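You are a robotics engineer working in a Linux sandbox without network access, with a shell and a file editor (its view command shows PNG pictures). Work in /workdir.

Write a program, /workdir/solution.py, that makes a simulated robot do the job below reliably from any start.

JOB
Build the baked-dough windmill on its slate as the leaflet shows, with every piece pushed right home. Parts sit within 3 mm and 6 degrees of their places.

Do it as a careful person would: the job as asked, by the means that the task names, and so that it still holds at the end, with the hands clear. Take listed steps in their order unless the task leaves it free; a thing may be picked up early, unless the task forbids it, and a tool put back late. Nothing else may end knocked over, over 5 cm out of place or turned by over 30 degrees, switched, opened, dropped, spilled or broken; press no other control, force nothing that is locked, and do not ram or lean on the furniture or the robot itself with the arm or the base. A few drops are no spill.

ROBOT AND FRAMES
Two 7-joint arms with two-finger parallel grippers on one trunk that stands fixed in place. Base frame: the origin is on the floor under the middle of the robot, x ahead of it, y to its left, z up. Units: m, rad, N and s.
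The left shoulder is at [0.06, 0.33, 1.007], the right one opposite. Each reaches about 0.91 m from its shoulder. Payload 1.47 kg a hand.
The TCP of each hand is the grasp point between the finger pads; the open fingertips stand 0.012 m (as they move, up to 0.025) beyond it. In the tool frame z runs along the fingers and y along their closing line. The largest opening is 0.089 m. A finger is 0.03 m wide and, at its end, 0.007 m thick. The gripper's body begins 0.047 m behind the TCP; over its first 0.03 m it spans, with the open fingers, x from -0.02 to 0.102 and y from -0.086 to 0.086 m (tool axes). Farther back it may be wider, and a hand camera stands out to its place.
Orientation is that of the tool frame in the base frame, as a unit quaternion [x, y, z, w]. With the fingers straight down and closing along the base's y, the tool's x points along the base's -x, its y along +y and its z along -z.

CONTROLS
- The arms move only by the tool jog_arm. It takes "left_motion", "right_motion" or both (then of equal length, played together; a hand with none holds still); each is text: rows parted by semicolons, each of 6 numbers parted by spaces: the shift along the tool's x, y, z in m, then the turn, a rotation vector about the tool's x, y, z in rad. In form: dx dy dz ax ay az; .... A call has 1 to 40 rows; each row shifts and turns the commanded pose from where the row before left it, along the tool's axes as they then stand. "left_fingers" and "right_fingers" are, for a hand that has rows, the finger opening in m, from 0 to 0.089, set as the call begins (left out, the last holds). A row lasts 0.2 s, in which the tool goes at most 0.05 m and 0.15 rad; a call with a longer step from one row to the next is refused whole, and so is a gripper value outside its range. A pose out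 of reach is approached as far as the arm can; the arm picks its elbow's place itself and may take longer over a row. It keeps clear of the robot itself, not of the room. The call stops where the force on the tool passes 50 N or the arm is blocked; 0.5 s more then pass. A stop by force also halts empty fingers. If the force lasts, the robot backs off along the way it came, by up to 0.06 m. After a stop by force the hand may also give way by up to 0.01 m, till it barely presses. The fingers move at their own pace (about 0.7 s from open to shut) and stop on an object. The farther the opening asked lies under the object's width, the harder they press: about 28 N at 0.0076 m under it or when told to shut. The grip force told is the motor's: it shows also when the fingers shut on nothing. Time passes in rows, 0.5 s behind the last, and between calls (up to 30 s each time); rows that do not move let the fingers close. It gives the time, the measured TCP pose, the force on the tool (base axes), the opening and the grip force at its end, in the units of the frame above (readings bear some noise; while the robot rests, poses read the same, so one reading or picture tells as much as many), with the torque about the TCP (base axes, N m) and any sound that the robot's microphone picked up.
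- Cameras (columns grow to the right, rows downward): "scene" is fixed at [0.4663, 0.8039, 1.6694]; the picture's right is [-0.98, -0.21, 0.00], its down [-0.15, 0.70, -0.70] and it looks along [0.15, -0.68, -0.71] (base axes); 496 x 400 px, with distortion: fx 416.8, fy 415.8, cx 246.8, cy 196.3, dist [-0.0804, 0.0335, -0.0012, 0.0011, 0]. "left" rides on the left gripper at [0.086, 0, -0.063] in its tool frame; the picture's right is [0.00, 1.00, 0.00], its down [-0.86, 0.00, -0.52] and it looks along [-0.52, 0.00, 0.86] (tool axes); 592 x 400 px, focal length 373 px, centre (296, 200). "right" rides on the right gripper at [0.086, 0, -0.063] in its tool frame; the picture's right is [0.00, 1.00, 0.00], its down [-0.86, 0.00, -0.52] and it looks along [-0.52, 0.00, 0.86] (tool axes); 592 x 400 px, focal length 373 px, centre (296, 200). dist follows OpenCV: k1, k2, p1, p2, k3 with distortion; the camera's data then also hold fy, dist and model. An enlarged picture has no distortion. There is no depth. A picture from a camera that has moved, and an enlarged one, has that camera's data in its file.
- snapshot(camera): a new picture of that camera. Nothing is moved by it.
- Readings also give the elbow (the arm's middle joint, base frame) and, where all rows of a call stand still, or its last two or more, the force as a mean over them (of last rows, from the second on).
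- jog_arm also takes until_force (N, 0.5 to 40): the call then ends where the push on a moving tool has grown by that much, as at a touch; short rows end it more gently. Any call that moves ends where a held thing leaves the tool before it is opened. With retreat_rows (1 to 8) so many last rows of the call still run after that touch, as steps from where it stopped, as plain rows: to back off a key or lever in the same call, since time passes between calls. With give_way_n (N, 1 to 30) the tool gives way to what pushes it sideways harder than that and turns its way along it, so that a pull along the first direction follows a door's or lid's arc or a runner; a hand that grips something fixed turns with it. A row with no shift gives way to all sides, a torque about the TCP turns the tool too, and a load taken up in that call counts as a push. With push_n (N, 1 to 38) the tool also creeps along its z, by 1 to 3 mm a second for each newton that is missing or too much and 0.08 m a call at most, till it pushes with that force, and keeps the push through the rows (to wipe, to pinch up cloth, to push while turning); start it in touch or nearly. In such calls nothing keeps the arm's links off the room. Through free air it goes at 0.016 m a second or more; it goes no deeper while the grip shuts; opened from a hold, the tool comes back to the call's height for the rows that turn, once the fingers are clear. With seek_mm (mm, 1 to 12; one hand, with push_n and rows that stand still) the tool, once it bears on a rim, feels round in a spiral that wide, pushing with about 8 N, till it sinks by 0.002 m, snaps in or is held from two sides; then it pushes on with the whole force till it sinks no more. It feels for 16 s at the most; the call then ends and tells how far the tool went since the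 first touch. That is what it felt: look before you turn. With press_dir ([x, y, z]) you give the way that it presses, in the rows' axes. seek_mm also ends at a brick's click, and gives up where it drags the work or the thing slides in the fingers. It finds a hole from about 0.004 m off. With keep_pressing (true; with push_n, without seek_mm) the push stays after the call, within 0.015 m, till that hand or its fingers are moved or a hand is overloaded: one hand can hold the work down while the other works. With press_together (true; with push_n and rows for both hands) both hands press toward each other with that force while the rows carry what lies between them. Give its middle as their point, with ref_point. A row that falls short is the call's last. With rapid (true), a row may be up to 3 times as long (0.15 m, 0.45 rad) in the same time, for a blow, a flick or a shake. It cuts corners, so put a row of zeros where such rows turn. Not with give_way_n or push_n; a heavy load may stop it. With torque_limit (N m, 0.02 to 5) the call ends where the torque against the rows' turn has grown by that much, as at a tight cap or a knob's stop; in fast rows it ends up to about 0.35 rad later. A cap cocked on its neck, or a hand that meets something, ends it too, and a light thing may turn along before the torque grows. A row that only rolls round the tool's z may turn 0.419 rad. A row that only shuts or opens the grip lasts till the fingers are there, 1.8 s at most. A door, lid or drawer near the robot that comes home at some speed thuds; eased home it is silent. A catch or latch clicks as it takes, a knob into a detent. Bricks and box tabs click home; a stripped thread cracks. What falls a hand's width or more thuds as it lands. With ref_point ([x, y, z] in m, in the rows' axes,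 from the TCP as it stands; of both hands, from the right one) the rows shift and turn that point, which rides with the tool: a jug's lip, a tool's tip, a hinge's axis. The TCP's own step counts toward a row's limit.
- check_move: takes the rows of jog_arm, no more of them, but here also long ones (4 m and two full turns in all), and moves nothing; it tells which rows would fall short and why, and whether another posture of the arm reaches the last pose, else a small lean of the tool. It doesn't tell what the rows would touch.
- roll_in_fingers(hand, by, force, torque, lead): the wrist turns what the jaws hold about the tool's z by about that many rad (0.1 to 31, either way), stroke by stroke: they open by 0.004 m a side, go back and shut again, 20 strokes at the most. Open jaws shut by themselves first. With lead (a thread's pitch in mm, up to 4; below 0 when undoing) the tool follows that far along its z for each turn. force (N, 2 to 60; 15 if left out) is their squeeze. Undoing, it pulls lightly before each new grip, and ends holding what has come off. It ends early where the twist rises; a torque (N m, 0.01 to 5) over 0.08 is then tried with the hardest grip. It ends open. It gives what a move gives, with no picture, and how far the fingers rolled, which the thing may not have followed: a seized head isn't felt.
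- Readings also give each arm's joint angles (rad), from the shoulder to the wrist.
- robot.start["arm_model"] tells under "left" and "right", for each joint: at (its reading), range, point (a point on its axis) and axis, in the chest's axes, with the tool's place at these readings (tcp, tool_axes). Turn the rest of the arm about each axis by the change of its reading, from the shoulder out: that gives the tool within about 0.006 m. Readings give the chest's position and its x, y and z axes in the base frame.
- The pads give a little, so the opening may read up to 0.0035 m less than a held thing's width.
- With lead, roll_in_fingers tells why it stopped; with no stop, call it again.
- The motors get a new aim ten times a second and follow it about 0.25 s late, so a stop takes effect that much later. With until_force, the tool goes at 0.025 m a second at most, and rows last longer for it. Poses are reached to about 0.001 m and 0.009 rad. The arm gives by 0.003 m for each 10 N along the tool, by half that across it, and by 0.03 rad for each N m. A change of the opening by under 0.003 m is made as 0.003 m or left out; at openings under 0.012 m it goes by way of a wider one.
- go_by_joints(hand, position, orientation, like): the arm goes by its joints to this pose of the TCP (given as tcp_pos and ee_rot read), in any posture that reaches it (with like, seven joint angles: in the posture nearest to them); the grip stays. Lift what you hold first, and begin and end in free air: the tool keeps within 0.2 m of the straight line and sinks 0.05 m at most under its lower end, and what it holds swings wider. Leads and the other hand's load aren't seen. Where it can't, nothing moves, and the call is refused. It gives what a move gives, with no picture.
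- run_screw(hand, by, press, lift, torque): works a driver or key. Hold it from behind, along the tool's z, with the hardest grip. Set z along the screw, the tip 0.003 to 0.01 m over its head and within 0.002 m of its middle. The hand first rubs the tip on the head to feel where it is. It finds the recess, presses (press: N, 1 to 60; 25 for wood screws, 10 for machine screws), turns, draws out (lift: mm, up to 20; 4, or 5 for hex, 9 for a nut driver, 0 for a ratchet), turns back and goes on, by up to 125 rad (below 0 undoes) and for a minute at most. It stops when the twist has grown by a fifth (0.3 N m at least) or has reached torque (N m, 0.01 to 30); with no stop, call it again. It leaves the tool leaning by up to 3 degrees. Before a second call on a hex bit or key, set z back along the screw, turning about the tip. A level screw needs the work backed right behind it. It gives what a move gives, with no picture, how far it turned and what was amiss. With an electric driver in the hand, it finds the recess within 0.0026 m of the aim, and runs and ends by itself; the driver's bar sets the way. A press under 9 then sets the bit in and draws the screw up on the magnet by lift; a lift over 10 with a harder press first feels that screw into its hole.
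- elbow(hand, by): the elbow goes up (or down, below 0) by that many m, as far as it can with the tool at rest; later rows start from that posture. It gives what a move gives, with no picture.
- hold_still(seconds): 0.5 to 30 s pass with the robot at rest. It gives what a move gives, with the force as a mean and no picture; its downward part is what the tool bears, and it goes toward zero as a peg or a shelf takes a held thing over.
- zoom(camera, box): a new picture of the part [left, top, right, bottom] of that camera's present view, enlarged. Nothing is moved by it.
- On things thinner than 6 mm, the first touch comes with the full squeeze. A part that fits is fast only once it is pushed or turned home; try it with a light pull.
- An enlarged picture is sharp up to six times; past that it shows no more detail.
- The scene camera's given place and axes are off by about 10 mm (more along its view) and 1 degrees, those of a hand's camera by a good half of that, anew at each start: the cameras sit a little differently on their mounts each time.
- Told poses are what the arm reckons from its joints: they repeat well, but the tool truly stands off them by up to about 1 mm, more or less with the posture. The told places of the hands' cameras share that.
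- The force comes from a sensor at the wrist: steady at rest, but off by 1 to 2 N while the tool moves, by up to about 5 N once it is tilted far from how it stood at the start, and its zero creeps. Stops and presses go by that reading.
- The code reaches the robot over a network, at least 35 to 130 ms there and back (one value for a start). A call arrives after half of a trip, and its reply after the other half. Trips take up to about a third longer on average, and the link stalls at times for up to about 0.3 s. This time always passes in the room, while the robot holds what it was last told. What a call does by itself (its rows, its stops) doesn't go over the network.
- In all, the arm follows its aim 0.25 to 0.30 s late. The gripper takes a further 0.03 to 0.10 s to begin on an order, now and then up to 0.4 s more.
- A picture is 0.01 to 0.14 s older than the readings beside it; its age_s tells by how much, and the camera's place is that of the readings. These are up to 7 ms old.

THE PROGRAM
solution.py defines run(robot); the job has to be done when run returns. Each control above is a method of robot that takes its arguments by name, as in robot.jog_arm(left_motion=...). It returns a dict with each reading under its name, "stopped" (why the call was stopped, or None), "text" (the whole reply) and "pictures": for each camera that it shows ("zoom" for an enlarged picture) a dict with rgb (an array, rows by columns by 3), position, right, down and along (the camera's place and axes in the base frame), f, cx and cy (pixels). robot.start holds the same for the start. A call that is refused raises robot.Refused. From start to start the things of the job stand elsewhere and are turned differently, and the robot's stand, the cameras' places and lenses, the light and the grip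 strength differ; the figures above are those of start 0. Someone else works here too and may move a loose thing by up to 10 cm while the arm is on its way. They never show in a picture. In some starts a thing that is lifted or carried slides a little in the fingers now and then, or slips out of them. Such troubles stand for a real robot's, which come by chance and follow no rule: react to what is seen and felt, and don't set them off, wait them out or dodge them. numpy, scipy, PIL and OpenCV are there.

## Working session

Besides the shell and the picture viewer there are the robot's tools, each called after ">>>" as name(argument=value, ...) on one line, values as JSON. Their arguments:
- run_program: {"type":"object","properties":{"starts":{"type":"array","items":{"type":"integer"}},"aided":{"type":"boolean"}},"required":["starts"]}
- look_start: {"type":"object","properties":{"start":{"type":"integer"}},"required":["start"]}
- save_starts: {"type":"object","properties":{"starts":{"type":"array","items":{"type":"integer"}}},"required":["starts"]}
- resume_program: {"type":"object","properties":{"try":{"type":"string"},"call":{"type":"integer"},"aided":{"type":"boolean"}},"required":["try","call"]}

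Start 0 reads:
time_s: 0.0
left_tcp_pos: [0.4588, 0.6578, 1.0171]
left_ee_rot: [0.0, 1.0, 0.0, 0.0]
left_force: [0.0, 0.0, 0.0]
left_moment: [0.0, 0.0, 0.0]
left_opening: 0.0887
left_finger_force: 0.1
left_joint angles: [-0.639, 0.131, -0.052, 1.738, 0.007, 1.272, 2.449]
left_elbow: [0.131, 0.386, 1.2909]
right_tcp_pos: [0.4071, -0.2204, 1.053]
right_ee_rot: [0.0, 1.0, 0.0, 0.0]
right_force: [0.0, 0.0, 0.0]
right_moment: [0.0, 0.0, 0.0]
right_opening: 0.0887
right_finger_force: 0.0
right_joint angles: [1.361, -0.627, -0.792, 2.157, -0.433, 1.464, -2.419]
right_elbow: [0.0667, -0.4771, 1.2659]
chest position: [0.0, -0.0, 1.0072]
chest axes: [[1.0, 0.0004, 0.0], [-0.0004, 1.0, 0.0], [0.0, 0.0, 1.0]]
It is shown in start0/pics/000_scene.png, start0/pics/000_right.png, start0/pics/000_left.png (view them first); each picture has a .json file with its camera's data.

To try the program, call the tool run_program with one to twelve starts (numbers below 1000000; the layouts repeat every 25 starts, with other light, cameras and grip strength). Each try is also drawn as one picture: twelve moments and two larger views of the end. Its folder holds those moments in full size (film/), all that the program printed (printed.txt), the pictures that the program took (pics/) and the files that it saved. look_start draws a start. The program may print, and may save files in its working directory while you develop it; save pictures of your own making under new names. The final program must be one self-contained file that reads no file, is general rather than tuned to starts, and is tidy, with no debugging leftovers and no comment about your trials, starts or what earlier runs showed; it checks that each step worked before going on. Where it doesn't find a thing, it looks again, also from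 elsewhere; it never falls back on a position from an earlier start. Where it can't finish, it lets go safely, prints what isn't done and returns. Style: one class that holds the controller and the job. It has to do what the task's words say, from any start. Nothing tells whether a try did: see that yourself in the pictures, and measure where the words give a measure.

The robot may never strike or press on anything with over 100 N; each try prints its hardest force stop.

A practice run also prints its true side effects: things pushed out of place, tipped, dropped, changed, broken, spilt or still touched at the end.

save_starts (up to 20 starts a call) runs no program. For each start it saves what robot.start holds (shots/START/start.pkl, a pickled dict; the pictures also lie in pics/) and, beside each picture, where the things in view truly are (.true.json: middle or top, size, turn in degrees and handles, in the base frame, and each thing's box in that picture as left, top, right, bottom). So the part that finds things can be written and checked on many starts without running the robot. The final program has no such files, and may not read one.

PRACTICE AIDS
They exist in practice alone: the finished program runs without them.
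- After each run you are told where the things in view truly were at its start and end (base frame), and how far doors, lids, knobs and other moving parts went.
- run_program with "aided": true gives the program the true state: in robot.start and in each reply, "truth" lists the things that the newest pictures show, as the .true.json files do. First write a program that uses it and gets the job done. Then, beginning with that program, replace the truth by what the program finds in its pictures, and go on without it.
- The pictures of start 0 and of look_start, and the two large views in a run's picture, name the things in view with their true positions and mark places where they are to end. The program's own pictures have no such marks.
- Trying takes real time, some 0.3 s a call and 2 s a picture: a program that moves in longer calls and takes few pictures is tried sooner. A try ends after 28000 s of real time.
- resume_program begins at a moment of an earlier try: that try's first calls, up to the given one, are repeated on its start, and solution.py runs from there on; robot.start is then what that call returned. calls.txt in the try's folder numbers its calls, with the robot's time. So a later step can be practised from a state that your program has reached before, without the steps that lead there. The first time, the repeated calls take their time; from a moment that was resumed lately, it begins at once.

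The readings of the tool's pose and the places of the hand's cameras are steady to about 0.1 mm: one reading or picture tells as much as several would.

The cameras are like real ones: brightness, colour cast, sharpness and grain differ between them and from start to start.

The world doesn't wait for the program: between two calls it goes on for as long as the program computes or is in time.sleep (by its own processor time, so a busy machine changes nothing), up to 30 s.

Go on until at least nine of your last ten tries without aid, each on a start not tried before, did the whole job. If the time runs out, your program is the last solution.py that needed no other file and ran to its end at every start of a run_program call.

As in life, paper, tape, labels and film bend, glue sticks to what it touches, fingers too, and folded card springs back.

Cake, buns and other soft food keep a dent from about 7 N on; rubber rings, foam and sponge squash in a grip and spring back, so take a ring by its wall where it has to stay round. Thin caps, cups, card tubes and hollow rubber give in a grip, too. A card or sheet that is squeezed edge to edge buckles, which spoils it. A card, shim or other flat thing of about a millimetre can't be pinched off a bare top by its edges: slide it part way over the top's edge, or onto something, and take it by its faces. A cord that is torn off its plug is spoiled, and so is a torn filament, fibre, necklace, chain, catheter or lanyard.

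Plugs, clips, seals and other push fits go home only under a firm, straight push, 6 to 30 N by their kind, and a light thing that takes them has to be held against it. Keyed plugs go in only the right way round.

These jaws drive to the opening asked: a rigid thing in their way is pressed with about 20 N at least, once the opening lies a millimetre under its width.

```bash
cd /workdir; ls -laR . | head -50; cat start0/pics/*.json; nproc; free -g; python3 -c "import cv2, scipy, numpy; print(cv2.__version__, scipy.__version__, numpy.__version__)"
```

```text
.:
total 16
drwxr-xr-x  4 agent agent 4096 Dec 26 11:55 .
drwxr-xr-x 22 root  root  4096 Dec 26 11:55 ..
drwxr-xr-x  2 agent agent 4096 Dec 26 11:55 pics
drwxr-xr-x  3 agent agent 4096 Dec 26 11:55 start0

./pics:
total 8
drwxr-xr-x 2 agent agent 4096 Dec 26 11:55 .
drwxr-xr-x 4 agent agent 4096 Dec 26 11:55 ..

./start0:
total 12
drwxr-xr-x 3 agent agent 4096 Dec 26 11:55 .
drwxr-xr-x 4 agent agent 4096 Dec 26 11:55 ..
drwxr-xr-x 2 agent agent 4096 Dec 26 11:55 pics

./start0/pics:
total 836
drwxr-xr-x 2 agent agent   4096 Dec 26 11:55 .
drwxr-xr-x 3 agent agent   4096 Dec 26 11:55 ..
-rw-r--r-- 1 agent agent    194 Jan  1  1970 000_left.json
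-rw-r--r-- 1 agent agent 265885 Jan  1  1970 000_left.png
-rw-r--r-- 1 agent agent    196 Jan  1  1970 000_right.json
-rw-r--r-- 1 agent agent 281953 Jan  1  1970 000_right.png
-rw-r--r-- 1 agent agent    278 Jan  1  1970 000_scene.json
-rw-r--r-- 1 agent agent 283958 Jan  1  1970 000_scene.png
{"position": [0.3725, 0.6572, 1.0806], "right": [0.0005, 1.0, -0.0022], "down": [0.8566, 0.0007, 0.516], "along": [0.516, -0.0021, -0.8566], "f": 373.3, "cx": 296.0, "cy": 200.0, "age_s": 0.022}{"position": [0.3199, -0.22, 1.1164], "right": [0.0009, 1.0, -0.0007], "down": [0.8561, -0.0004, 0.5168], "along": [0.5168, -0.0011, -0.8561], "f": 373.3, "cx": 296.0, "cy": 200.0, "age_s": 0.035}{"position": [0.4663, 0.8039, 1.6694], "right": [-0.9769, -0.2136, 0.0], "down": [-0.1524, 0.6971, -0.7006], "along": [0.1496, -0.6845, -0.7135], "f": 416.8, "cx": 246.8, "cy": 196.3, "fy": 415.8, "dist": [-0.0804, 0.0335, -0.0012, 0.0011, 0], "model": "radial", "age_s": 0.047}2
               total        used        free      shared  buff/cache   available
Mem:               3           0           3           0           0           3
Swap:              0           0           0
4.12.0 1.16.1 2.3.5
```

View /workdir/start0/pics/000_scene.png

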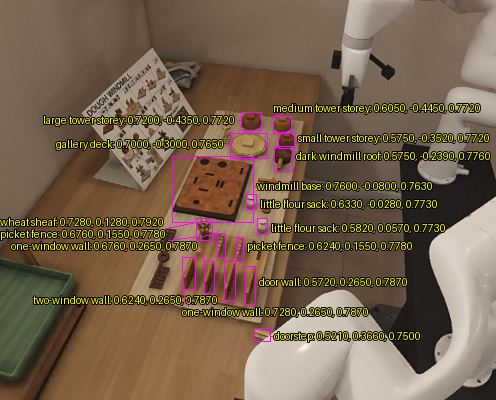

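View /workdir/start0/pics/000_right.png

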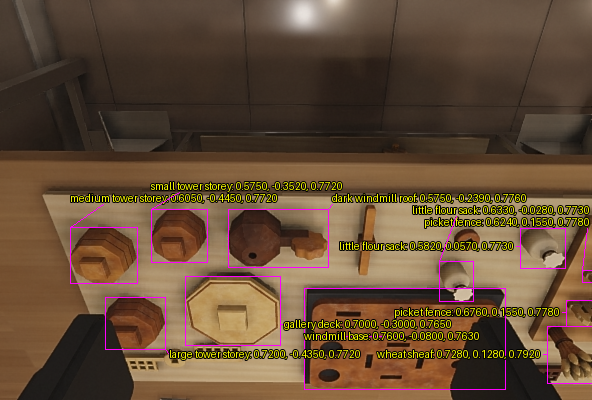

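View /workdir/start0/pics/000_left.png

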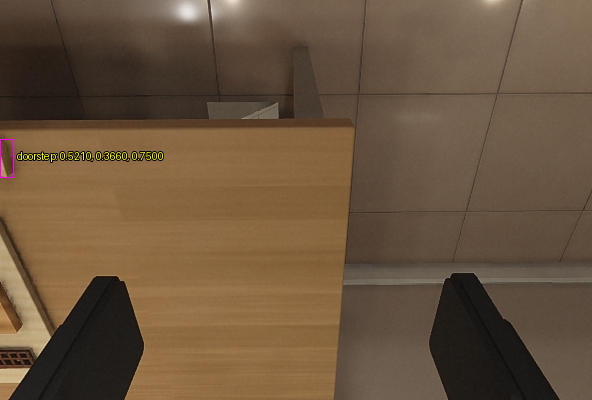

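>>> save_starts(starts=[0,1,2,3,4,5,6,7,8,9,10,11,12,13,14,15,16,17,18,19])

```text
shots/0: start.pkl, pics/000_scene.true.json, pics/000_right.true.json, pics/000_left.true.json
shots/1: start.pkl, pics/000_scene.true.json, pics/000_right.true.json, pics/000_left.true.json
shots/2: start.pkl, pics/000_scene.true.json, pics/000_right.true.json, pics/000_left.true.json
shots/3: start.pkl, pics/000_scene.true.json, pics/000_right.true.json, pics/000_left.true.json
shots/4: start.pkl, pics/000_scene.true.json, pics/000_right.true.json, pics/000_left.true.json
shots/5: start.pkl, pics/000_scene.true.json, pics/000_right.true.json, pics/000_left.true.json
shots/6: start.pkl, pics/000_scene.true.json, pics/000_right.true.json, pics/000_left.true.json
shots/7: start.pkl, pics/000_scene.true.json, pics/000_right.true.json, pics/000_left.true.json
shots/8: start.pkl, pics/000_scene.true.json, pics/000_right.true.json, pics/000_left.true.json
shots/9: start.pkl, pics/000_scene.true.json, pics/000_right.true.json, pics/000_left.true.json
shots/10: start.pkl, pics/000_scene.true.json, pics/000_right.true.json, pics/000_left.true.json
shots/11: start.pkl, pics/000_scene.true.json, pics/000_right.true.json, pics/000_left.true.json
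shots/12: start.pkl, pics/000_scene.true.json, pics/000_right.true.json, pics/000_left.true.json
shots/13: start.pkl, pics/000_scene.true.json, pics/000_right.true.json, pics/000_left.true.json
shots/14: start.pkl, pics/000_scene.true.json, pics/000_right.true.json, pics/000_left.true.json
shots/15: start.pkl, pics/000_scene.true.json, pics/000_right.true.json, pics/000_left.true.json
shots/16: start.pkl, pics/000_scene.true.json, pics/000_right.true.json, pics/000_left.true.json
shots/17: start.pkl, pics/000_scene.true.json, pics/000_right.true.json, pics/000_left.true.json
shots/18: start.pkl, pics/000_scene.true.json, pics/000_right.true.json, pics/000_left.true.json
shots/19: start.pkl, pics/000_scene.true.json, pics/000_right.true.json, pics/000_left.true.json
```

>>> look_start(start=1)

```text
time_s: 0.0
left_tcp_pos: [0.4103, 0.2155, 1.0681]
left_ee_rot: [-0.003, 1.0, 0.0, -0.001]
left_force: [0.0, 0.0, 0.0]
left_moment: [0.0, 0.0, 0.0]
left_opening: 0.0887
left_finger_force: 0.0
left_joint angles: [1.468, -0.651, -0.836, 2.094, -0.466, 1.527, -2.368]
left_elbow: [0.083, 0.4828, 1.2611]
right_tcp_pos: [0.453, -0.0968, 1.015]
right_ee_rot: [0.001, 1.0, 0.0, 0.0]
right_force: [0.0, 0.0, 0.0]
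right_moment: [0.0, 0.0, 0.0]
right_opening: 0.0887
right_finger_force: 0.1
right_joint angles: [0.532, -0.07, 0.003, 1.979, 0.0, 1.23, -2.604]
right_elbow: [0.0879, -0.314, 1.3031]
chest position: [-0.0001, 0.0, 1.0069]
chest axes: [[1.0, 0.0, 0.0], [0.0, 1.0, 0.0], [0.0, 0.0, 1.0]]
pictures: runs/002_start1/pics/000_scene.png, runs/002_start1/pics/000_right.png, runs/002_start1/pics/000_left.png
```

```bash
cd /workdir; ls shots/0 shots/0/pics; for f in shots/0/pics/*.true.json; do echo $f; python3 -c "
import json,sys
d=json.load(open('$f'))
for x in (d if isinstance(d,list) else d.items()): print(x)
"; done; python3 -c "
import pickle
d=pickle.load(open('shots/0/start.pkl','rb'))
for k,v in d.items():
    if k!='pictures': print(k,v)
    else: print({c:list(p) for c,p in v.items()})
"
```

```text
shots/0:
pics
start.pkl

shots/0/pics:
000_left.json
000_left.png
000_left.true.json
000_right.json
000_right.png
000_right.true.json
000_scene.json
000_scene.png
000_scene.true.json
shots/0/pics/000_left.true.json
('time_s', 0.0)
('things', [{'name': 'windmill base', 'centre': [0.76, -0.08, 0.763], 'size': [0.25, 0.19, 0.022], 'yaw': -90.0, 'tilt': 0, 'foot_top_z': [0.752, 0.774]}, {'name': 'door wall', 'centre': [0.572, 0.265, 0.787], 'size': [0.08, 0.008, 0.061], 'yaw': -90.0, 'tilt': 0, 'foot_top_z': [0.757, 0.818]}, {'name': 'two-window wall', 'centre': [0.624, 0.265, 0.787], 'size': [0.08, 0.008, 0.061], 'yaw': -90.0, 'tilt': 0, 'foot_top_z': [0.757, 0.818]}, {'name': 'one-window wall', 'centre': [0.676, 0.265, 0.787], 'size': [0.063, 0.008, 0.061], 'yaw': -90.0, 'tilt': 0, 'foot_top_z': [0.757, 0.818]}, {'name': 'picket fence', 'centre': [0.624, 0.155, 0.778], 'size': [0.062, 0.008, 0.043], 'yaw': -90.0, 'tilt': 0, 'foot_top_z': [0.757, 0.8]}, {'name': 'little flour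 sack', 'centre': [0.582, 0.057, 0.773], 'size': [0.03, 0.03, 0.043], 'yaw': -37.0, 'tilt': 0, 'foot_top_z': [0.752, 0.795]}, {'name': 'one-window wall', 'centre': [0.728, 0.265, 0.787], 'size': [0.063, 0.008, 0.061], 'yaw': -90.0, 'tilt': 0, 'foot_top_z': [0.757, 0.818]}, {'name': 'picket fence', 'centre': [0.676, 0.155, 0.778], 'size': [0.062, 0.008, 0.043], 'yaw': -90.0, 'tilt': 0, 'foot_top_z': [0.757, 0.8]}, {'name': 'little flour sack', 'centre': [0.633, -0.028, 0.773], 'size': [0.03, 0.03, 0.043], 'yaw': 170.0, 'tilt': 0, 'foot_top_z': [0.752, 0.795]}, {'name': 'doorstep', 'centre': [0.521, 0.366, 0.75], 'size': [0.036, 0.02, 0.023], 'yaw': -7.0, 'tilt': 90, 'foot_top_z': [0.74, 0.759], 'box': [0, 139, 13, 177]}, {'name': 'wheat sheaf', 'centre': [0.728, 0.128, 0.792], 'size': [0.04, 0.04, 0.073], 'yaw': -90.0, 'tilt': 0, 'foot_top_z': [0.756, 0.829]}, {'name': 'gallery deck', 'centre': [0.7, -0.3, 0.765], 'size': [0.12, 0.12, 0.027], 'yaw': -90.0, 'tilt': 0, 'foot_top_z': [0.752, 0.779]}, {'name': 'large tower storey', 'centre': [0.72, -0.435, 0.772], 'size': [0.072, 0.072, 0.041], 'yaw': -90.0, 'tilt': 0, 'foot_top_z': [0.752, 0.793]}, {'name': 'medium tower storey', 'centre': [0.605, -0.445, 0.772], 'size': [0.064, 0.064, 0.041], 'yaw': -90.0, 'tilt': 0, 'foot_top_z': [0.752, 0.793]}, {'name': 'small tower storey', 'centre': [0.575, -0.352, 0.772], 'size': [0.056, 0.056, 0.041], 'yaw': -90.0, 'tilt': 0, 'foot_top_z': [0.752, 0.793]}, {'name': 'dark windmill roof', 'centre': [0.575, -0.239, 0.776], 'size': [0.056, 0.108, 0.048], 'yaw': 0.0, 'tilt': 0, 'foot_top_z': [0.752, 0.8]}])
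shots/0/pics/000_right.true.json
('time_s', 0.0)
('things', [{'name': 'windmill base', 'centre': [0.76, -0.08, 0.763], 'size': [0.25, 0.19, 0.022], 'yaw': -90.0, 'tilt': 0, 'foot_top_z': [0.752, 0.774], 'box': [304, 288, 505, 389]}, {'name': 'door wall', 'centre': [0.572, 0.265, 0.787], 'size': [0.08, 0.008, 0.061], 'yaw': -90.0, 'tilt': 0, 'foot_top_z': [0.757, 0.818]}, {'name': 'two-window wall', 'centre': [0.624, 0.265, 0.787], 'size': [0.08, 0.008, 0.061], 'yaw': -90.0, 'tilt': 0, 'foot_top_z': [0.757, 0.818]}, {'name': 'one-window wall', 'centre': [0.676, 0.265, 0.787], 'size': [0.063, 0.008, 0.061], 'yaw': -90.0, 'tilt': 0, 'foot_top_z': [0.757, 0.818]}, {'name': 'picket fence', 'centre': [0.624, 0.155, 0.778], 'size': [0.062, 0.008, 0.043], 'yaw': -90.0, 'tilt': 0, 'foot_top_z': [0.757, 0.8], 'box': [582, 270, 592, 282]}, {'name': 'little flour sack', 'centre': [0.582, 0.057, 0.773], 'size': [0.03, 0.03, 0.043], 'yaw': -37.0, 'tilt': 0, 'foot_top_z': [0.752, 0.795], 'box': [520, 228, 565, 268]}, {'name': 'one-window wall', 'centre': [0.728, 0.265, 0.787], 'size': [0.063, 0.008, 0.061], 'yaw': -90.0, 'tilt': 0, 'foot_top_z': [0.757, 0.818]}, {'name': 'picket fence', 'centre': [0.676, 0.155, 0.778], 'size': [0.062, 0.008, 0.043], 'yaw': -90.0, 'tilt': 0, 'foot_top_z': [0.757, 0.8], 'box': [566, 300, 592, 326]}, {'name': 'little flour sack', 'centre': [0.633, -0.028, 0.773], 'size': [0.03, 0.03, 0.043], 'yaw': 170.0, 'tilt': 0, 'foot_top_z': [0.752, 0.795], 'box': [439, 261, 473, 301]}, {'name': 'doorstep', 'centre': [0.521, 0.366, 0.75], 'size': [0.036, 0.02, 0.023], 'yaw': -7.0, 'tilt': 90, 'foot_top_z': [0.74, 0.759]}, {'name': 'wheat sheaf', 'centre': [0.728, 0.128, 0.792], 'size': [0.04, 0.04, 0.073], 'yaw': -90.0, 'tilt': 0, 'foot_top_z': [0.756, 0.829], 'box':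 [547, 326, 592, 383]}, {'name': 'gallery deck', 'centre': [0.7, -0.3, 0.765], 'size': [0.12, 0.12, 0.027], 'yaw': -90.0, 'tilt': 0, 'foot_top_z': [0.752, 0.779], 'box': [185, 276, 280, 345]}, {'name': 'large tower storey', 'centre': [0.72, -0.435, 0.772], 'size': [0.072, 0.072, 0.041], 'yaw': -90.0, 'tilt': 0, 'foot_top_z': [0.752, 0.793], 'box': [105, 297, 165, 349]}, {'name': 'medium tower storey', 'centre': [0.605, -0.445, 0.772], 'size': [0.064, 0.064, 0.041], 'yaw': -90.0, 'tilt': 0, 'foot_top_z': [0.752, 0.793], 'box': [70, 227, 137, 283]}, {'name': 'small tower storey', 'centre': [0.575, -0.352, 0.772], 'size': [0.056, 0.056, 0.041], 'yaw': -90.0, 'tilt': 0, 'foot_top_z': [0.752, 0.793], 'box': [151, 209, 207, 262]}, {'name': 'dark windmill roof', 'centre': [0.575, -0.239, 0.776], 'size': [0.056, 0.108, 0.048], 'yaw': 0.0, 'tilt': 0, 'foot_top_z': [0.752, 0.8], 'box': [228, 209, 328, 267]}])
shots/0/pics/000_scene.true.json
('time_s', 0.0)
('things', [{'name': 'windmill base', 'centre': [0.76, -0.08, 0.763], 'size': [0.25, 0.19, 0.022], 'yaw': -90.0, 'tilt': 0, 'foot_top_z': [0.752, 0.774], 'box': [172, 156, 253, 222]}, {'name': 'door wall', 'centre': [0.572, 0.265, 0.787], 'size': [0.08, 0.008, 0.061], 'yaw': -90.0, 'tilt': 0, 'foot_top_z': [0.757, 0.818], 'box': [245, 266, 255, 304]}, {'name': 'two-window wall', 'centre': [0.624, 0.265, 0.787], 'size': [0.08, 0.008, 0.061], 'yaw': -90.0, 'tilt': 0, 'foot_top_z': [0.757, 0.818], 'box': [224, 261, 235, 300]}, {'name': 'one-window wall', 'centre': [0.676, 0.265, 0.787], 'size': [0.063, 0.008, 0.061], 'yaw': -90.0, 'tilt': 0, 'foot_top_z': [0.757, 0.818], 'box': [204, 261, 214, 293]}, {'name': 'picket fence', 'centre': [0.624, 0.155, 0.778], 'size': [0.062, 0.008, 0.043], 'yaw': -90.0, 'tilt': 0, 'foot_top_z': [0.757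, 0.8], 'box': [236, 237, 243, 261]}, {'name': 'little flour sack', 'centre': [0.582, 0.057, 0.773], 'size': [0.03, 0.03, 0.043], 'yaw': -37.0, 'tilt': 0, 'foot_top_z': [0.752, 0.795], 'box': [257, 218, 267, 234]}, {'name': 'one-window wall', 'centre': [0.728, 0.265, 0.787], 'size': [0.063, 0.008, 0.061], 'yaw': -90.0, 'tilt': 0, 'foot_top_z': [0.757, 0.818], 'box': [182, 257, 195, 289]}, {'name': 'picket fence', 'centre': [0.676, 0.155, 0.778], 'size': [0.062, 0.008, 0.043], 'yaw': -90.0, 'tilt': 0, 'foot_top_z': [0.757, 0.8], 'box': [217, 233, 225, 257]}, {'name': 'little flour sack', 'centre': [0.633, -0.028, 0.773], 'size': [0.03, 0.03, 0.043], 'yaw': 170.0, 'tilt': 0, 'foot_top_z': [0.752, 0.795], 'box': [246, 194, 256, 209]}, {'name': 'doorstep', 'centre': [0.521, 0.366, 0.75], 'size': [0.036, 0.02, 0.023], 'yaw': -7.0, 'tilt': 90, 'foot_top_z': [0.74, 0.759], 'box': [254, 328, 270, 341]}, {'name': 'wheat sheaf', 'centre': [0.728, 0.128, 0.792], 'size': [0.04, 0.04, 0.073], 'yaw': -90.0, 'tilt': 0, 'foot_top_z': [0.756, 0.829], 'box': [196, 218, 212, 240]}, {'name': 'gallery deck', 'centre': [0.7, -0.3, 0.765], 'size': [0.12, 0.12, 0.027], 'yaw': -90.0, 'tilt': 0, 'foot_top_z': [0.752, 0.779], 'box': [230, 133, 267, 158]}, {'name': 'large tower storey', 'centre': [0.72, -0.435, 0.772], 'size': [0.072, 0.072, 0.041], 'yaw': -90.0, 'tilt': 0, 'foot_top_z': [0.752, 0.793], 'box': [241, 112, 261, 130]}, {'name': 'medium tower storey', 'centre': [0.605, -0.445, 0.772], 'size': [0.064, 0.064, 0.041], 'yaw': -90.0, 'tilt': 0, 'foot_top_z': [0.752, 0.793], 'box': [273, 116, 291, 133]}, {'name': 'small tower storey', 'centre': [0.575, -0.352, 0.772], 'size': [0.056, 0.056, 0.041], 'yaw': -90.0, 'tilt': 0, 'foot_top_z': [0.752, 0.793], 'box': [278, 132, 294, 148]}, {'name':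 'dark windmill roof', 'centre': [0.575, -0.239, 0.776], 'size': [0.056, 0.108, 0.048], 'yaw': 0.0, 'tilt': 0, 'foot_top_z': [0.752, 0.8], 'box': [274, 146, 292, 171]}])
stopped None
text time_s: 0.0
left_tcp_pos: [0.4588, 0.6578, 1.0171]
left_ee_rot: [0.0, 1.0, 0.0, 0.0]
left_force: [0.0, 0.0, 0.0]
left_moment: [0.0, 0.0, 0.0]
left_opening: 0.0887
left_finger_force: 0.1
left_joint angles: [-0.639, 0.131, -0.052, 1.738, 0.007, 1.272, 2.449]
left_elbow: [0.131, 0.386, 1.2909]
right_tcp_pos: [0.4071, -0.2204, 1.053]
right_ee_rot: [0.0, 1.0, 0.0, 0.0]
right_force: [0.0, 0.0, 0.0]
right_moment: [0.0, 0.0, 0.0]
right_opening: 0.0887
right_finger_force: 0.0
right_joint angles: [1.361, -0.627, -0.792, 2.157, -0.433, 1.464, -2.419]
right_elbow: [0.0667, -0.4771, 1.2659]
chest position: [0.0, -0.0, 1.0072]
chest axes: [[1.0, 0.0004, 0.0], [-0.0004, 1.0, 0.0], [0.0, 0.0, 1.0]]
time_s 0.0
left_tcp_pos [0.4588, 0.6578, 1.0171]
left_ee_rot [0.0, 1.0, 0.0, 0.0]
left_force [0.0, 0.0, 0.0]
left_moment [0.0, 0.0, 0.0]
left_opening 0.0887
left_finger_force 0.1
left_joint angles [-0.639, 0.131, -0.052, 1.738, 0.007, 1.272, 2.449]
left_elbow [0.131, 0.386, 1.2909]
right_tcp_pos [0.4071, -0.2204, 1.053]
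right_ee_rot [0.0, 1.0, 0.0, 0.0]
right_force [0.0, 0.0, 0.0]
right_moment [0.0, 0.0, 0.0]
right_opening 0.0887
right_finger_force 0.0
right_joint angles [1.361, -0.627, -0.792, 2.157, -0.433, 1.464, -2.419]
right_elbow [0.0667, -0.4771, 1.2659]
chest position [0.0, -0.0, 1.0072]
chest axes [[1.0, 0.0004, 0.0], [-0.0004, 1.0, 0.0], [0.0, 0.0, 1.0]]
{'scene': ['position', 'right', 'down', 'along', 'f', 'cx', 'cy', 'fy', 'dist', 'model', 'age_s', 'rgb'], 'right': ['position', 'right', 'down', 'along', 'f', 'cx', 'cy', 'age_s', 'rgb'], 'left': ['position', 'right', 'down', 'along', 'f', 'cx', 'cy', 'age_s', 'rgb']}
arm_model {'left': {'at': [-0.63862, 0.13055, -0.05236, 1.73887, 0.00716, 1.27304, 2.44887], 'range': [[-3.05433, 3.05433], [-2.02458, 2.05949], [-3.05433, 3.05433], [-0.05236, 3.15905], [-3.05433, 3.05433], [-1.65806, 3.10669], [-3.05433, 3.05433]], 'point': [[0.06, 0.33, 0.0], [0.06, 0.33, 0.0], [0.0906, 0.3527, 0.2905], [0.1307, 0.3859, 0.2837], [0.4006, 0.6091, 0.2571], [0.4006, 0.6091, 0.2571], [0.459, 0.6576, 0.16]], 'axis': [[0.0, 0.0, -1.0], [-0.5961, 0.8029, 0.0], [-0.1045, -0.0776, -0.9915], [-0.6369, 0.7709, 0.0068], [-0.7356, -0.6103, 0.294], [-0.6385, 0.7696, -0.0001], [0.0004, 0.0005, 1.0]], 'slides': [False, False, False, False, False, False, False], 'tcp': [0.4589, 0.6575, 0.0102], 'tool_axes': [[-1.0, 0.0001, 0.0004], [0.0001, 1.0, -0.0005], [-0.0004, -0.0005, -1.0]]}, 'right': {'at': [1.36118, -0.62622, -0.79308, 2.15705, -0.43337, 1.46363, -2.41938], 'range': [[-3.05433, 3.05433], [-2.02458, 2.05949], [-3.05433, 3.05433], [-0.05236, 3.15905], [-3.05433, 3.05433], [-1.65806, 3.10669], [-3.05433, 3.05433]], 'point': [[0.06, -0.33, 0.0], [0.06, -0.33, 0.0], [0.0243, -0.498, 0.2374], [0.0671, -0.4765, 0.259], [0.3498, -0.271, 0.2927], [0.3498, -0.271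, 0.2927], [0.407, -0.2208, 0.1958]], 'axis': [[0.0, 0.0, 1.0], [-0.9781, 0.208, 0.0], [-0.1219, -0.5732, 0.8103], [-0.5663, 0.7107, 0.4175], [0.7465, 0.657, -0.1058], [-0.6607, 0.7507, 0.0], [0.0008, 0.0008, -1.0]], 'slides': [False, False, False, False, False, False, False], 'tcp': [0.4071, -0.2206, 0.046], 'tool_axes': [[-1.0, 0.0005, -0.0008], [0.0005, 1.0, 0.0008], [0.0008, 0.0008, -1.0]]}}
```

View /workdir/runs/002_start1/pics/000_scene.png

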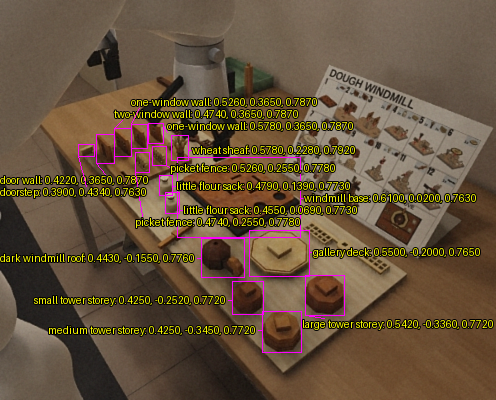

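>>> save_starts(starts=[20,21,22,23,24,25,26,27])

```text
shots/20: start.pkl, pics/000_scene.true.json, pics/000_right.true.json, pics/000_left.true.json
shots/21: start.pkl, pics/000_scene.true.json, pics/000_right.true.json, pics/000_left.true.json
shots/22: start.pkl, pics/000_scene.true.json, pics/000_right.true.json, pics/000_left.true.json
shots/23: start.pkl, pics/000_scene.true.json, pics/000_right.true.json, pics/000_left.true.json
shots/24: start.pkl, pics/000_scene.true.json, pics/000_right.true.json, pics/000_left.true.json
shots/25: start.pkl, pics/000_scene.true.json, pics/000_right.true.json, pics/000_left.true.json
shots/26: start.pkl, pics/000_scene.true.json, pics/000_right.true.json, pics/000_left.true.json
shots/27: start.pkl, pics/000_scene.true.json, pics/000_right.true.json, pics/000_left.true.json
```

```bash
cd /workdir; cat > summ.py <<'E'
import json,pickle,numpy as np
for s in range(28):
    try: d=json.load(open(f'shots/{s}/pics/000_scene.true.json'))
    except: continue
    st=pickle.load(open(f'shots/{s}/start.pkl','rb'))
    T=d['things']
    b=[t for t in T if t['name']=='windmill base'][0]
    print('==',s,len(T),'base',b['centre'],b['yaw'],'L',st['left_tcp_pos'],'R',st['right_tcp_pos'],'cam',st['pictures']['scene']['position'], st['pictures']['scene']['rgb'].shape, st['pictures']['left']['rgb'].shape, st['pictures']['left']['f'])
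    print('   ',' | '.join(f"{t['name'].split()[0][:5]} {1000*(t['centre'][0]-b['centre'][0]):.0f},{1000*(t['centre'][1]-b['centre'][1]):.0f},{1000*(t['centre'][2]-b['centre'][2]):.0f} y{t['yaw']:.0f}"+(f" T{t['tilt']}" if t['tilt'] else '') for t in T[1:]))
E
python3 summ.py
```

```text
== 0 16 base [0.76, -0.08, 0.763] -90.0 L [0.4588, 0.6578, 1.0171] R [0.4071, -0.2204, 1.053] cam [0.4663 0.8039 1.6694] (400, 496, 3) (400, 592, 3) 373.3
    door -188,345,24 y-90 | two-w -136,345,24 y-90 | one-w -84,345,24 y-90 | picke -136,235,15 y-90 | littl -178,137,10 y-37 | one-w -32,345,24 y-90 | picke -84,235,15 y-90 | littl -127,52,10 y170 | doors -239,446,-13 y-7 T90 | wheat -32,208,29 y-90 | galle -60,-220,2 y-90 | large -40,-355,9 y-90 | mediu -155,-365,9 y-90 | small -185,-272,9 y-90 | dark -185,-159,13 y0
== 1 16 base [0.61, 0.02, 0.763] -90.0 L [0.4103, 0.2155, 1.0681] R [0.453, -0.0968, 1.015] cam [ 0.1058 -0.6472  1.3959] (400, 496, 3) (400, 592, 3) 373.3
    door -188,345,24 y-90 | two-w -136,345,24 y-90 | one-w -84,345,24 y-90 | picke -136,235,15 y-90 | littl -131,119,10 y-146 | one-w -32,345,24 y-90 | picke -84,235,15 y-90 | littl -155,49,10 y118 | doors -220,414,0 y-173 | wheat -32,208,29 y-90 | galle -60,-220,2 y-90 | large -68,-356,9 y89 | mediu -185,-365,9 y-120 | small -185,-272,9 y-90 | dark -167,-175,13 y-177
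== 2 16 base [0.61, 0.02, 0.763] -90.0 L [0.393, 0.2436, 1.101] R [0.4944, -0.0942, 1.0199] cam [ 0.2822 -0.1025  1.8501] (400, 496, 3) (400, 592, 3) 373.3
    door -188,345,24 y-90 | two-w -136,345,24 y-90 | one-w -84,345,24 y-90 | picke -136,235,15 y-90 | littl -211,135,10 y44 | one-w -32,345,24 y-90 | picke -84,235,15 y-90 | littl -135,57,10 y-135 | doors -255,177,-13 y111 T90 | wheat -32,208,29 y-90 | galle -60,-220,2 y-90 | large -40,-355,9 y-90 | mediu -197,-356,9 y-23 | small -185,-272,9 y-90 | dark -191,-168,13 y-132
== 3 16 base [0.76, 0.02, 0.763] -90.0 L [0.3962, 0.2396, 1.1034] R [0.3771, -0.105, 1.0958] cam [ 0.3711 -0.5196  1.6429] (400, 496, 3) (400, 592, 3) 373.3
    door -188,345,24 y-90 | two-w -136,345,24 y-90 | one-w -84,345,24 y-90 | picke -136,235,15 y-90 | littl -205,152,10 y-117 | one-w -32,345,24 y-90 | picke -84,235,15 y-90 | littl -129,49,10 y-18 | doors -190,235,5 y-90 | wheat -32,208,29 y-90 | galle -60,-220,2 y-90 | large -40,-355,9 y-90 | mediu -170,-358,9 y-16 | small -185,-272,9 y-90 | dark -185,-159,13 y0
== 4 16 base [0.76, 0.07, 0.763] -90.0 L [0.3956, 0.2399, 1.1035] R [0.4954, -0.1053, 1.0281] cam [0.5773 0.7442 1.4969] (400, 496, 3) (400, 592, 3) 373.3
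    door -188,345,24 y-90 | two-w -136,345,24 y-90 | one-w -84,345,24 y-90 | picke -136,235,15 y-90 | littl -185,128,10 y-90 | one-w -32,345,24 y-90 | picke -84,235,15 y-90 | littl -154,77,10 y-25 | doors -253,203,-14 y-79 T43 | wheat -32,208,29 y-90 | galle -60,-220,2 y-90 | large -24,-356,9 y73 | mediu -222,-345,9 y178 | small -185,-272,9 y-90 | dark -185,-159,13 y0
== 5 16 base [0.66, -0.03, 0.763] -90.0 L [0.4302, 0.1704, 1.0128] R [0.4277, -0.1763, 1.0365] cam [0.0947 0.9172 1.7209] (400, 496, 3) (400, 592, 3) 373.3
    door -188,345,24 y-90 | two-w -136,345,24 y-90 | one-w -84,345,24 y-90 | picke -136,235,15 y-90 | littl -155,152,10 y-57 | one-w -32,345,24 y-90 | picke -84,235,15 y-90 | littl -140,44,10 y-78 | doors -223,456,-13 y-7 T90 | wheat -32,208,29 y-90 | galle -48,-245,2 y-91 | large -94,-383,9 y111 | mediu -207,-359,9 y-96 | small -200,-263,9 y20 | dark -198,-158,13 y175
== 6 16 base [0.66, 0.02, 0.763] -90.0 L [0.4034, 0.2258, 1.0533] R [0.4522, -0.101, 1.02] cam [ 0.4997 -0.6133  1.5856] (400, 496, 3) (400, 592, 3) 373.3
    door -188,345,24 y-90 | two-w -136,345,24 y-90 | one-w -84,345,24 y-90 | picke -136,235,15 y-90 | littl -220,66,10 y-76 | one-w -32,345,24 y-90 | picke -84,235,15 y-90 | littl -139,58,10 y-49 | doors -242,182,-13 y-92 T90 | wheat -25,168,25 y-33 | galle -54,-237,2 y-5 | large -40,-355,9 y-90 | mediu -215,-358,9 y60 | small -185,-272,9 y-90 | dark -185,-159,13 y0
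== 7 16 base [0.683, 0.057, 0.763] 91.0 L [0.4667, 0.2749, 1.0327] R [0.4481, -0.1151, 1.0286] cam [-0.0439  1.1936  1.1164] (400, 496, 3) (400, 592, 3) 373.3
    door -211,308,24 y-90 | two-w -159,308,24 y-90 | one-w -107,308,24 y-90 | picke -159,198,15 y-90 | littl -235,112,10 y5 | one-w -55,308,24 y-90 | picke -107,198,15 y-90 | littl -159,2,10 y111 | doors -279,310,-13 y79 T90 | wheat -152,127,25 y-113 | galle -65,-276,2 y179 | large -53,-417,9 y70 | mediu -224,-411,9 y44 | small -208,-309,9 y-90 | dark -213,-209,13 y-45
== 8 16 base [0.56, 0.07, 0.763] -90.0 L [0.4889, 0.3967, 1.0109] R [0.5004, -0.0479, 1.0324] cam [-0.0191  0.6785  1.4   ] (400, 496, 3) (400, 592, 3) 373.3
    door -188,345,24 y-90 | two-w -136,345,24 y-90 | one-w -84,345,24 y-90 | picke -136,235,15 y-90 | littl -224,156,10 y-5 | one-w -32,345,24 y-90 | picke -84,235,15 y-90 | littl -217,59,10 y82 | doors -190,235,5 y-90 | wheat -157,100,25 y97 | galle -60,-220,2 y-90 | large -39,-366,9 y9 | mediu -190,-357,9 y-135 | small -185,-272,9 y-90 | dark -200,-156,13 y-86
== 9 16 base [0.61, 0.07, 0.763] -90.0 L [0.4248, 0.3298, 1.0992] R [0.3827, -0.0854, 1.0874] cam [ 0.3723 -0.5754  1.5709] (400, 496, 3) (400, 592, 3) 373.3
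    door -188,345,24 y-90 | two-w -136,345,24 y-90 | one-w -84,345,24 y-90 | picke -136,235,15 y-90 | littl -212,115,10 y16 | one-w -32,345,24 y-90 | picke -84,235,15 y-90 | littl -155,69,10 y-58 | doors -245,167,-8 y-136 T74 | wheat -32,208,29 y-90 | galle -60,-220,2 y-90 | large -52,-372,9 y148 | mediu -215,-345,9 y178 | small -210,-260,9 y175 | dark -185,-159,13 y0
== 10 16 base [0.71, 0.07, 0.763] -90.0 L [0.4094, 0.2159, 1.0511] R [0.3702, -0.127, 1.1016] cam [ 0.4535 -0.499   1.71  ] (400, 496, 3) (400, 592, 3) 373.3
    door -188,345,24 y-90 | two-w -136,345,24 y-90 | one-w -84,345,24 y-90 | picke -136,235,15 y-90 | littl -142,102,10 y-43 | one-w -32,345,24 y-90 | picke -84,235,15 y-90 | littl -202,80,10 y167 | doors -245,200,-13 y-89 T90 | wheat -32,208,29 y-90 | galle -60,-220,2 y-90 | large -109,-378,9 y-96 | mediu -213,-379,9 y60 | small -185,-272,9 y-90 | dark -185,-159,13 y0
== 11 16 base [0.66, 0.07, 0.763] -90.0 L [0.4195, 0.3015, 1.0626] R [0.4444, -0.1291, 1.0321] cam [0.3443 0.8416 1.3715] (400, 496, 3) (400, 592, 3) 373.3
    door -188,345,24 y-90 | two-w -136,345,24 y-90 | one-w -84,345,24 y-90 | picke -136,235,15 y-90 | littl -208,117,10 y-139 | one-w -32,345,24 y-90 | picke -84,235,15 y-90 | littl -185,66,10 y-90 | doors -243,377,-13 y-86 T90 | wheat -69,165,25 y77 | galle -60,-220,2 y-90 | large -73,-346,9 y177 | mediu -155,-365,9 y-90 | small -185,-272,9 y-90 | dark -185,-159,13 y0
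== 12 16 base [0.76, -0.03, 0.763] -90.0 L [0.351, 0.6052, 1.0298] R [0.4797, -0.2344, 1.008] cam [0.1602 0.6928 1.6321] (400, 496, 3) (400, 592, 3) 373.3
    door -188,345,24 y-90 | two-w -136,345,24 y-90 | one-w -84,345,24 y-90 | picke -136,235,15 y-90 | littl -199,106,10 y-63 | one-w -32,345,24 y-90 | picke -84,235,15 y-90 | littl -149,9,10 y157 | wheat -32,208,29 y-90 | galle -60,-220,2 y-90 | large -70,-384,9 y26 | mediu -210,-378,9 y59 | small -185,-272,9 y-90 | dark -203,-161,13 y105 | finia -32,264,11 y-90
== 13 16 base [0.66, -0.03, 0.763] -90.0 L [0.4232, 0.187, 1.0684] R [0.4395, -0.1427, 0.9974] cam [ 0.5306 -0.6971  1.6648] (400, 496, 3) (400, 592, 3) 373.3
    door -188,345,24 y-90 | two-w -136,345,24 y-90 | one-w -84,345,24 y-90 | picke -136,235,15 y-90 | littl -218,133,10 y-149 | one-w -32,345,24 y-90 | picke -84,235,15 y-90 | littl -126,38,10 y-162 | doors -193,419,0 y126 | wheat -30,169,25 y92 | galle -60,-220,2 y-90 | large -24,-360,9 y168 | mediu -122,-372,9 y-96 | small -185,-272,9 y-90 | dark -185,-159,13 y0
== 14 16 base [0.76, 0.02, 0.763] -90.0 L [0.3302, 0.6254, 1.0048] R [0.4514, -0.1988, 1.0815] cam [0.2455 0.8208 1.5967] (400, 496, 3) (400, 592, 3) 373.3
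    door -188,345,24 y-90 | two-w -136,345,24 y-90 | one-w -84,345,24 y-90 | picke -136,235,15 y-90 | littl -185,128,10 y-90 | one-w -32,345,24 y-90 | picke -84,235,15 y-90 | littl -208,63,10 y111 | doors -259,113,-13 y91 T90 | wheat -65,165,25 y-173 | galle -60,-220,2 y-90 | large -40,-355,9 y-90 | mediu -184,-365,9 y-132 | small -185,-272,9 y-90 | dark -185,-159,13 y0
== 15 16 base [0.66, -0.08, 0.763] -90.0 L [0.3801, 0.0954, 1.0701] R [0.4301, -0.1704, 1.0243] cam [ 0.4953 -0.6548  1.6622] (400, 496, 3) (400, 592, 3) 373.3
    door -188,345,24 y-90 | two-w -136,345,24 y-90 | one-w -84,345,24 y-90 | picke -136,235,15 y-90 | littl -151,140,10 y30 | one-w -32,345,24 y-90 | picke -84,235,15 y-90 | littl -210,96,10 y134 | doors -217,459,-14 y-169 T43 | wheat -32,208,29 y-90 | galle -60,-220,2 y-90 | large -40,-355,9 y-90 | mediu -147,-374,9 y-91 | small -185,-272,9 y-90 | dark -205,-166,13 y114
== 16 16 base [0.66, -0.03, 0.763] -90.0 L [0.3596, 0.1551, 1.1003] R [0.4101, -0.213, 1.0908] cam [ 0.4602 -0.6424  1.5874] (400, 496, 3) (400, 592, 3) 373.3
    door -188,345,24 y-90 | two-w -136,345,24 y-90 | one-w -84,345,24 y-90 | picke -136,235,15 y-90 | littl -139,66,10 y-58 | one-w -32,345,24 y-90 | picke -84,235,15 y-90 | littl -224,-12,10 y-72 | doors -242,291,-13 y-88 T90 | wheat -32,208,29 y-90 | galle -60,-220,2 y-90 | large -94,-362,9 y-66 | mediu -220,-379,9 y-79 | small -185,-272,9 y-90 | dark -185,-159,13 y0
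== 17 16 base [0.722, -0.077, 0.763] 88.0 L [0.3573, 0.1606, 1.0975] R [0.4083, -0.2185, 1.0949] cam [ 0.5605 -0.6927  1.5836] (400, 496, 3) (400, 592, 3) 373.3
    door -200,342,24 y-90 | two-w -148,342,24 y-90 | one-w -96,342,24 y-90 | picke -148,232,15 y-90 | littl -201,58,10 y-121 | one-w -44,342,24 y-90 | picke -96,232,15 y-90 | littl -142,139,10 y34 | doors -270,331,-13 y89 T90 | wheat -44,205,29 y-90 | galle -72,-223,2 y-90 | large -52,-358,9 y-90 | mediu -222,-377,9 y-147 | small -197,-275,9 y-90 | dark -197,-162,13 y0
== 18 16 base [0.71, 0.07, 0.763] -90.0 L [0.4086, 0.2181, 1.0877] R [0.4505, -0.1071, 1.0] cam [0.4725 1.1166 1.6887] (400, 496, 3) (400, 592, 3) 373.3
    door -188,345,24 y-90 | two-w -136,345,24 y-90 | one-w -84,345,24 y-90 | picke -136,235,15 y-90 | littl -195,22,10 y-124 | one-w -32,345,24 y-90 | picke -84,235,15 y-90 | littl -135,104,10 y137 | doors -190,458,-12 y177 T180 | wheat -32,208,29 y-90 | galle -60,-220,2 y-90 | large -66,-353,9 y102 | mediu -223,-377,9 y63 | small -216,-254,9 y1 | dark -185,-159,13 y0
== 19 16 base [0.71, 0.02, 0.763] -90.0 L [0.3959, 0.2395, 1.038] R [0.4395, -0.1449, 1.017] cam [0.4076 0.7181 1.6216] (400, 496, 3) (400, 592, 3) 373.3
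    door -188,345,24 y-90 | two-w -136,345,24 y-90 | one-w -84,345,24 y-90 | picke -136,235,15 y-90 | littl -197,142,10 y114 | one-w -32,345,24 y-90 | picke -84,235,15 y-90 | littl -131,111,10 y26 | doors -226,64,0 y16 | wheat -21,166,25 y-166 | galle -60,-220,2 y-90 | large -51,-375,9 y48 | mediu -155,-365,9 y-90 | small -185,-272,9 y-90 | dark -201,-160,13 y-40
== 20 16 base [0.61, 0.12, 0.763] -90.0 L [0.4026, 0.3509, 1.0751] R [0.4593, -0.0605, 1.0412] cam [ 0.3415 -0.1776  1.7986] (400, 496, 3) (400, 592, 3) 373.3
    door -188,345,24 y-90 | two-w -136,345,24 y-90 | one-w -84,345,24 y-90 | picke -136,235,15 y-90 | littl -152,-22,10 y-79 | one-w -32,345,24 y-90 | picke -84,235,15 y-90 | littl -160,139,10 y-112 | doors -251,108,-6 y161 T66 | wheat -32,208,29 y-90 | galle -43,-238,2 y87 | large -40,-355,9 y-90 | mediu -155,-365,9 y-90 | small -197,-284,9 y-72 | dark -185,-159,13 y0
== 21 16 base [0.56, -0.08, 0.763] -90.0 L [0.3755, 0.1106, 1.0805] R [0.4528, -0.2318, 1.0174] cam [0.1326 0.9208 1.5746] (400, 496, 3) (400, 592, 3) 373.3
    door -188,345,24 y-90 | two-w -136,345,24 y-90 | one-w -84,345,24 y-90 | picke -136,235,15 y-90 | littl -197,89,10 y-139 | one-w -32,345,24 y-90 | picke -84,235,15 y-90 | littl -213,-25,10 y-97 | doors -240,302,-5 y154 T41 | wheat -222,186,25 y120 | galle -60,-220,2 y-90 | large -64,-382,9 y-112 | mediu -155,-365,9 y-90 | small -185,-272,9 y-90 | dark -185,-159,13 y0
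== 22 16 base [0.56, 0.02, 0.763] -90.0 L [0.3748, 0.2718, 1.0728] R [0.3874, -0.0565, 1.0871] cam [-0.0188  0.4059  1.5663] (400, 496, 3) (400, 592, 3) 373.3
    door -188,345,24 y-90 | two-w -136,345,24 y-90 | one-w -84,345,24 y-90 | picke -136,235,15 y-90 | littl -135,44,10 y158 | one-w -32,345,24 y-90 | picke -84,235,15 y-90 | littl -134,130,10 y-34 | doors -260,276,-5 y10 T90 | wheat -32,208,29 y-90 | galle -60,-220,2 y-90 | large -52,-348,9 y64 | mediu -172,-347,9 y135 | small -190,-237,9 y-89 | dark -207,-150,13 y-109
== 23 16 base [0.685, 0.047, 0.763] -91.0 L [0.421, 0.1925, 1.0817] R [0.4535, -0.0894, 1.001] cam [0.0478 1.1235 1.419 ] (400, 496, 3) (400, 592, 3) 373.3
    door -213,318,24 y-90 | two-w -161,318,24 y-90 | one-w -109,318,24 y-90 | picke -161,208,15 y-90 | littl -227,120,10 y-10 | one-w -57,318,24 y-90 | picke -109,208,15 y-90 | littl -221,-74,10 y-164 | doors -274,234,-5 y144 T90 | wheat -219,61,25 y24 | galle -71,-263,2 y171 | large -84,-391,9 y-70 | mediu -180,-392,9 y-90 | small -204,-306,9 y82 | dark -210,-186,13 y0
== 24 16 base [0.71, -0.03, 0.763] -90.0 L [0.4339, 0.1615, 1.0736] R [0.3617, -0.1499, 1.0928] cam [ 0.4233 -0.664   1.6007] (400, 496, 3) (400, 592, 3) 373.3
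    door -188,345,24 y-90 | two-w -136,345,24 y-90 | one-w -84,345,24 y-90 | picke -136,235,15 y-90 | littl -150,96,10 y34 | one-w -32,345,24 y-90 | picke -84,235,15 y-90 | littl -215,66,10 y-158 | doors -258,147,-14 y-71 T43 | wheat -32,208,29 y-90 | galle -60,-220,2 y-90 | large -40,-355,9 y-90 | mediu -155,-365,9 y-90 | small -216,-270,9 y143 | dark -185,-159,13 y0
== 25 16 base [0.76, -0.08, 0.763] -90.0 L [0.4485, 0.1132, 1.0331] R [0.4022, -0.229, 1.0555] cam [0.534  0.7098 1.4458] (400, 496, 3) (400, 592, 3) 373.3
    door -188,345,24 y-90 | two-w -136,345,24 y-90 | one-w -84,345,24 y-90 | picke -136,235,15 y-90 | littl -178,137,10 y-37 | one-w -32,345,24 y-90 | picke -84,235,15 y-90 | littl -127,52,10 y170 | doors -239,446,-13 y-7 T90 | wheat -32,208,29 y-90 | galle -60,-220,2 y-90 | large -40,-355,9 y-90 | mediu -155,-365,9 y-90 | small -185,-272,9 y-90 | dark -185,-159,13 y0
== 26 16 base [0.61, 0.02, 0.763] -90.0 L [0.434, 0.3101, 0.9965] R [0.3833, -0.0817, 1.0843] cam [-0.0707  1.0404  2.1178] (400, 496, 3) (400, 592, 3) 373.3
    door -188,345,24 y-90 | two-w -136,345,24 y-90 | one-w -84,345,24 y-90 | picke -136,235,15 y-90 | littl -131,119,10 y-146 | one-w -32,345,24 y-90 | picke -84,235,15 y-90 | littl -155,49,10 y118 | doors -221,414,0 y-173 | wheat -32,208,29 y-90 | galle -60,-220,2 y-90 | large -68,-356,9 y89 | mediu -185,-365,9 y-120 | small -185,-272,9 y-90 | dark -166,-175,13 y-177
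== 27 16 base [0.61, 0.02, 0.763] -90.0 L [0.5636, 0.3256, 0.9961] R [0.3696, -0.1283, 1.0807] cam [0.2146 0.1491 1.8342] (400, 496, 3) (400, 592, 3) 373.3
    door -188,345,24 y-90 | two-w -136,345,24 y-90 | one-w -84,345,24 y-90 | picke -136,235,15 y-90 | littl -211,135,10 y44 | one-w -32,345,24 y-90 | picke -84,235,15 y-90 | littl -135,57,10 y-135 | doors -255,177,-13 y111 T90 | wheat -32,208,29 y-90 | galle -60,-220,2 y-90 | large -40,-355,9 y-90 | mediu -197,-356,9 y-23 | small -185,-272,9 y-90 | dark -191,-168,13 y-132
```

```bash
cd /workdir; mkdir -p dev; cat > dev/base.py <<'E'
import numpy as np, cv2, pickle
from scipy.spatial.transform import Rotation as Rot

def down(yaw=0.0, tilt=0.0):
    # tool frame, fingers down; yaw about base z ; tilt about tool y
    R0=np.array([[-1,0,0],[0,1,0],[0,0,-1.]])
    return Rot.from_euler('z',yaw).as_matrix()@R0@Rot.from_euler('y',tilt).as_matrix()

class X:
    def __init__(s,robot):
        s.r=robot; s.last=robot.start; s.n=0
    def pose(s,h):
        return np.array(s.last[h+'_tcp_pos']),Rot.from_quat(s.last[h+'_ee_rot']).as_matrix()
    def move(s,h,p,R,fingers=None,step=0.045,**kw):
        p0,R0=s.pose(h); p=np.array(p,float)
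        rv=Rot.from_matrix(R0.T@R).as_rotvec()
        n=max(1,int(np.ceil(max(np.linalg.norm(p-p0)/step,np.linalg.norm(rv)/0.14))))
        rows=[];Rc=R0
        for i in range(n):
            d=Rc.T@((p-p0)/n)
            rows.append(' '.join('%.5f'%v for v in list(d)+list(rv/n)))
            Rc=Rc@Rot.from_rotvec(rv/n).as_matrix()
        a={h+'_motion':';'.join(rows)}
        if fingers is not None: a[h+'_fingers']=fingers
        a.update(kw)
        s.last=s.r.jog_arm(**a)
        print('move',h,np.round(p,4),'->',s.last[h+'_tcp_pos'],s.last['stopped'],list(s.last['pictures']))
        return s.last
    def save(s,name,pic):
        cv2.imwrite(name+'.png',np.asarray(pic['rgb'])[:,:,::-1])
        pickle.dump(pic,open(name+'.pkl','wb'))
    def zoom(s,cam,box,name):
        r=s.r.zoom(camera=cam,box=box); s.save(name,r['pictures']['zoom']); return r
    def snap(s,cam,name):
        r=s.r.snapshot(camera=cam); s.save(name,r['pictures'][cam]); return r
E
cat dev/base.py > solution.py; cat >> solution.py <<'E'
def run(robot):
    x=X(robot)
    r=x.zoom('scene',[280,55,496,250],'leaf_scene'); print(r['text']); print({k:v for k,v in r['pictures']['zoom'].items() if k!='rgb'}, r['pictures']['zoom']['rgb'].shape)
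    x.zoom('scene',[60,100,300,260],'parts_scene')
    x.zoom('scene',[170,200,420,400],'parts_scene2')
    r=x.move('right',[0.62,-0.02,1.05],down(0,0.0)); print(r['text'])
    r=x.move('right',[0.62,-0.02,1.05],down(0,-0.5)); print(r['text'])
    x.snap('right','a')
    x.zoom('right',[150,100,450,300],'az')
    print(robot.start.get('truth'))
E
```

```text
(no output)
```

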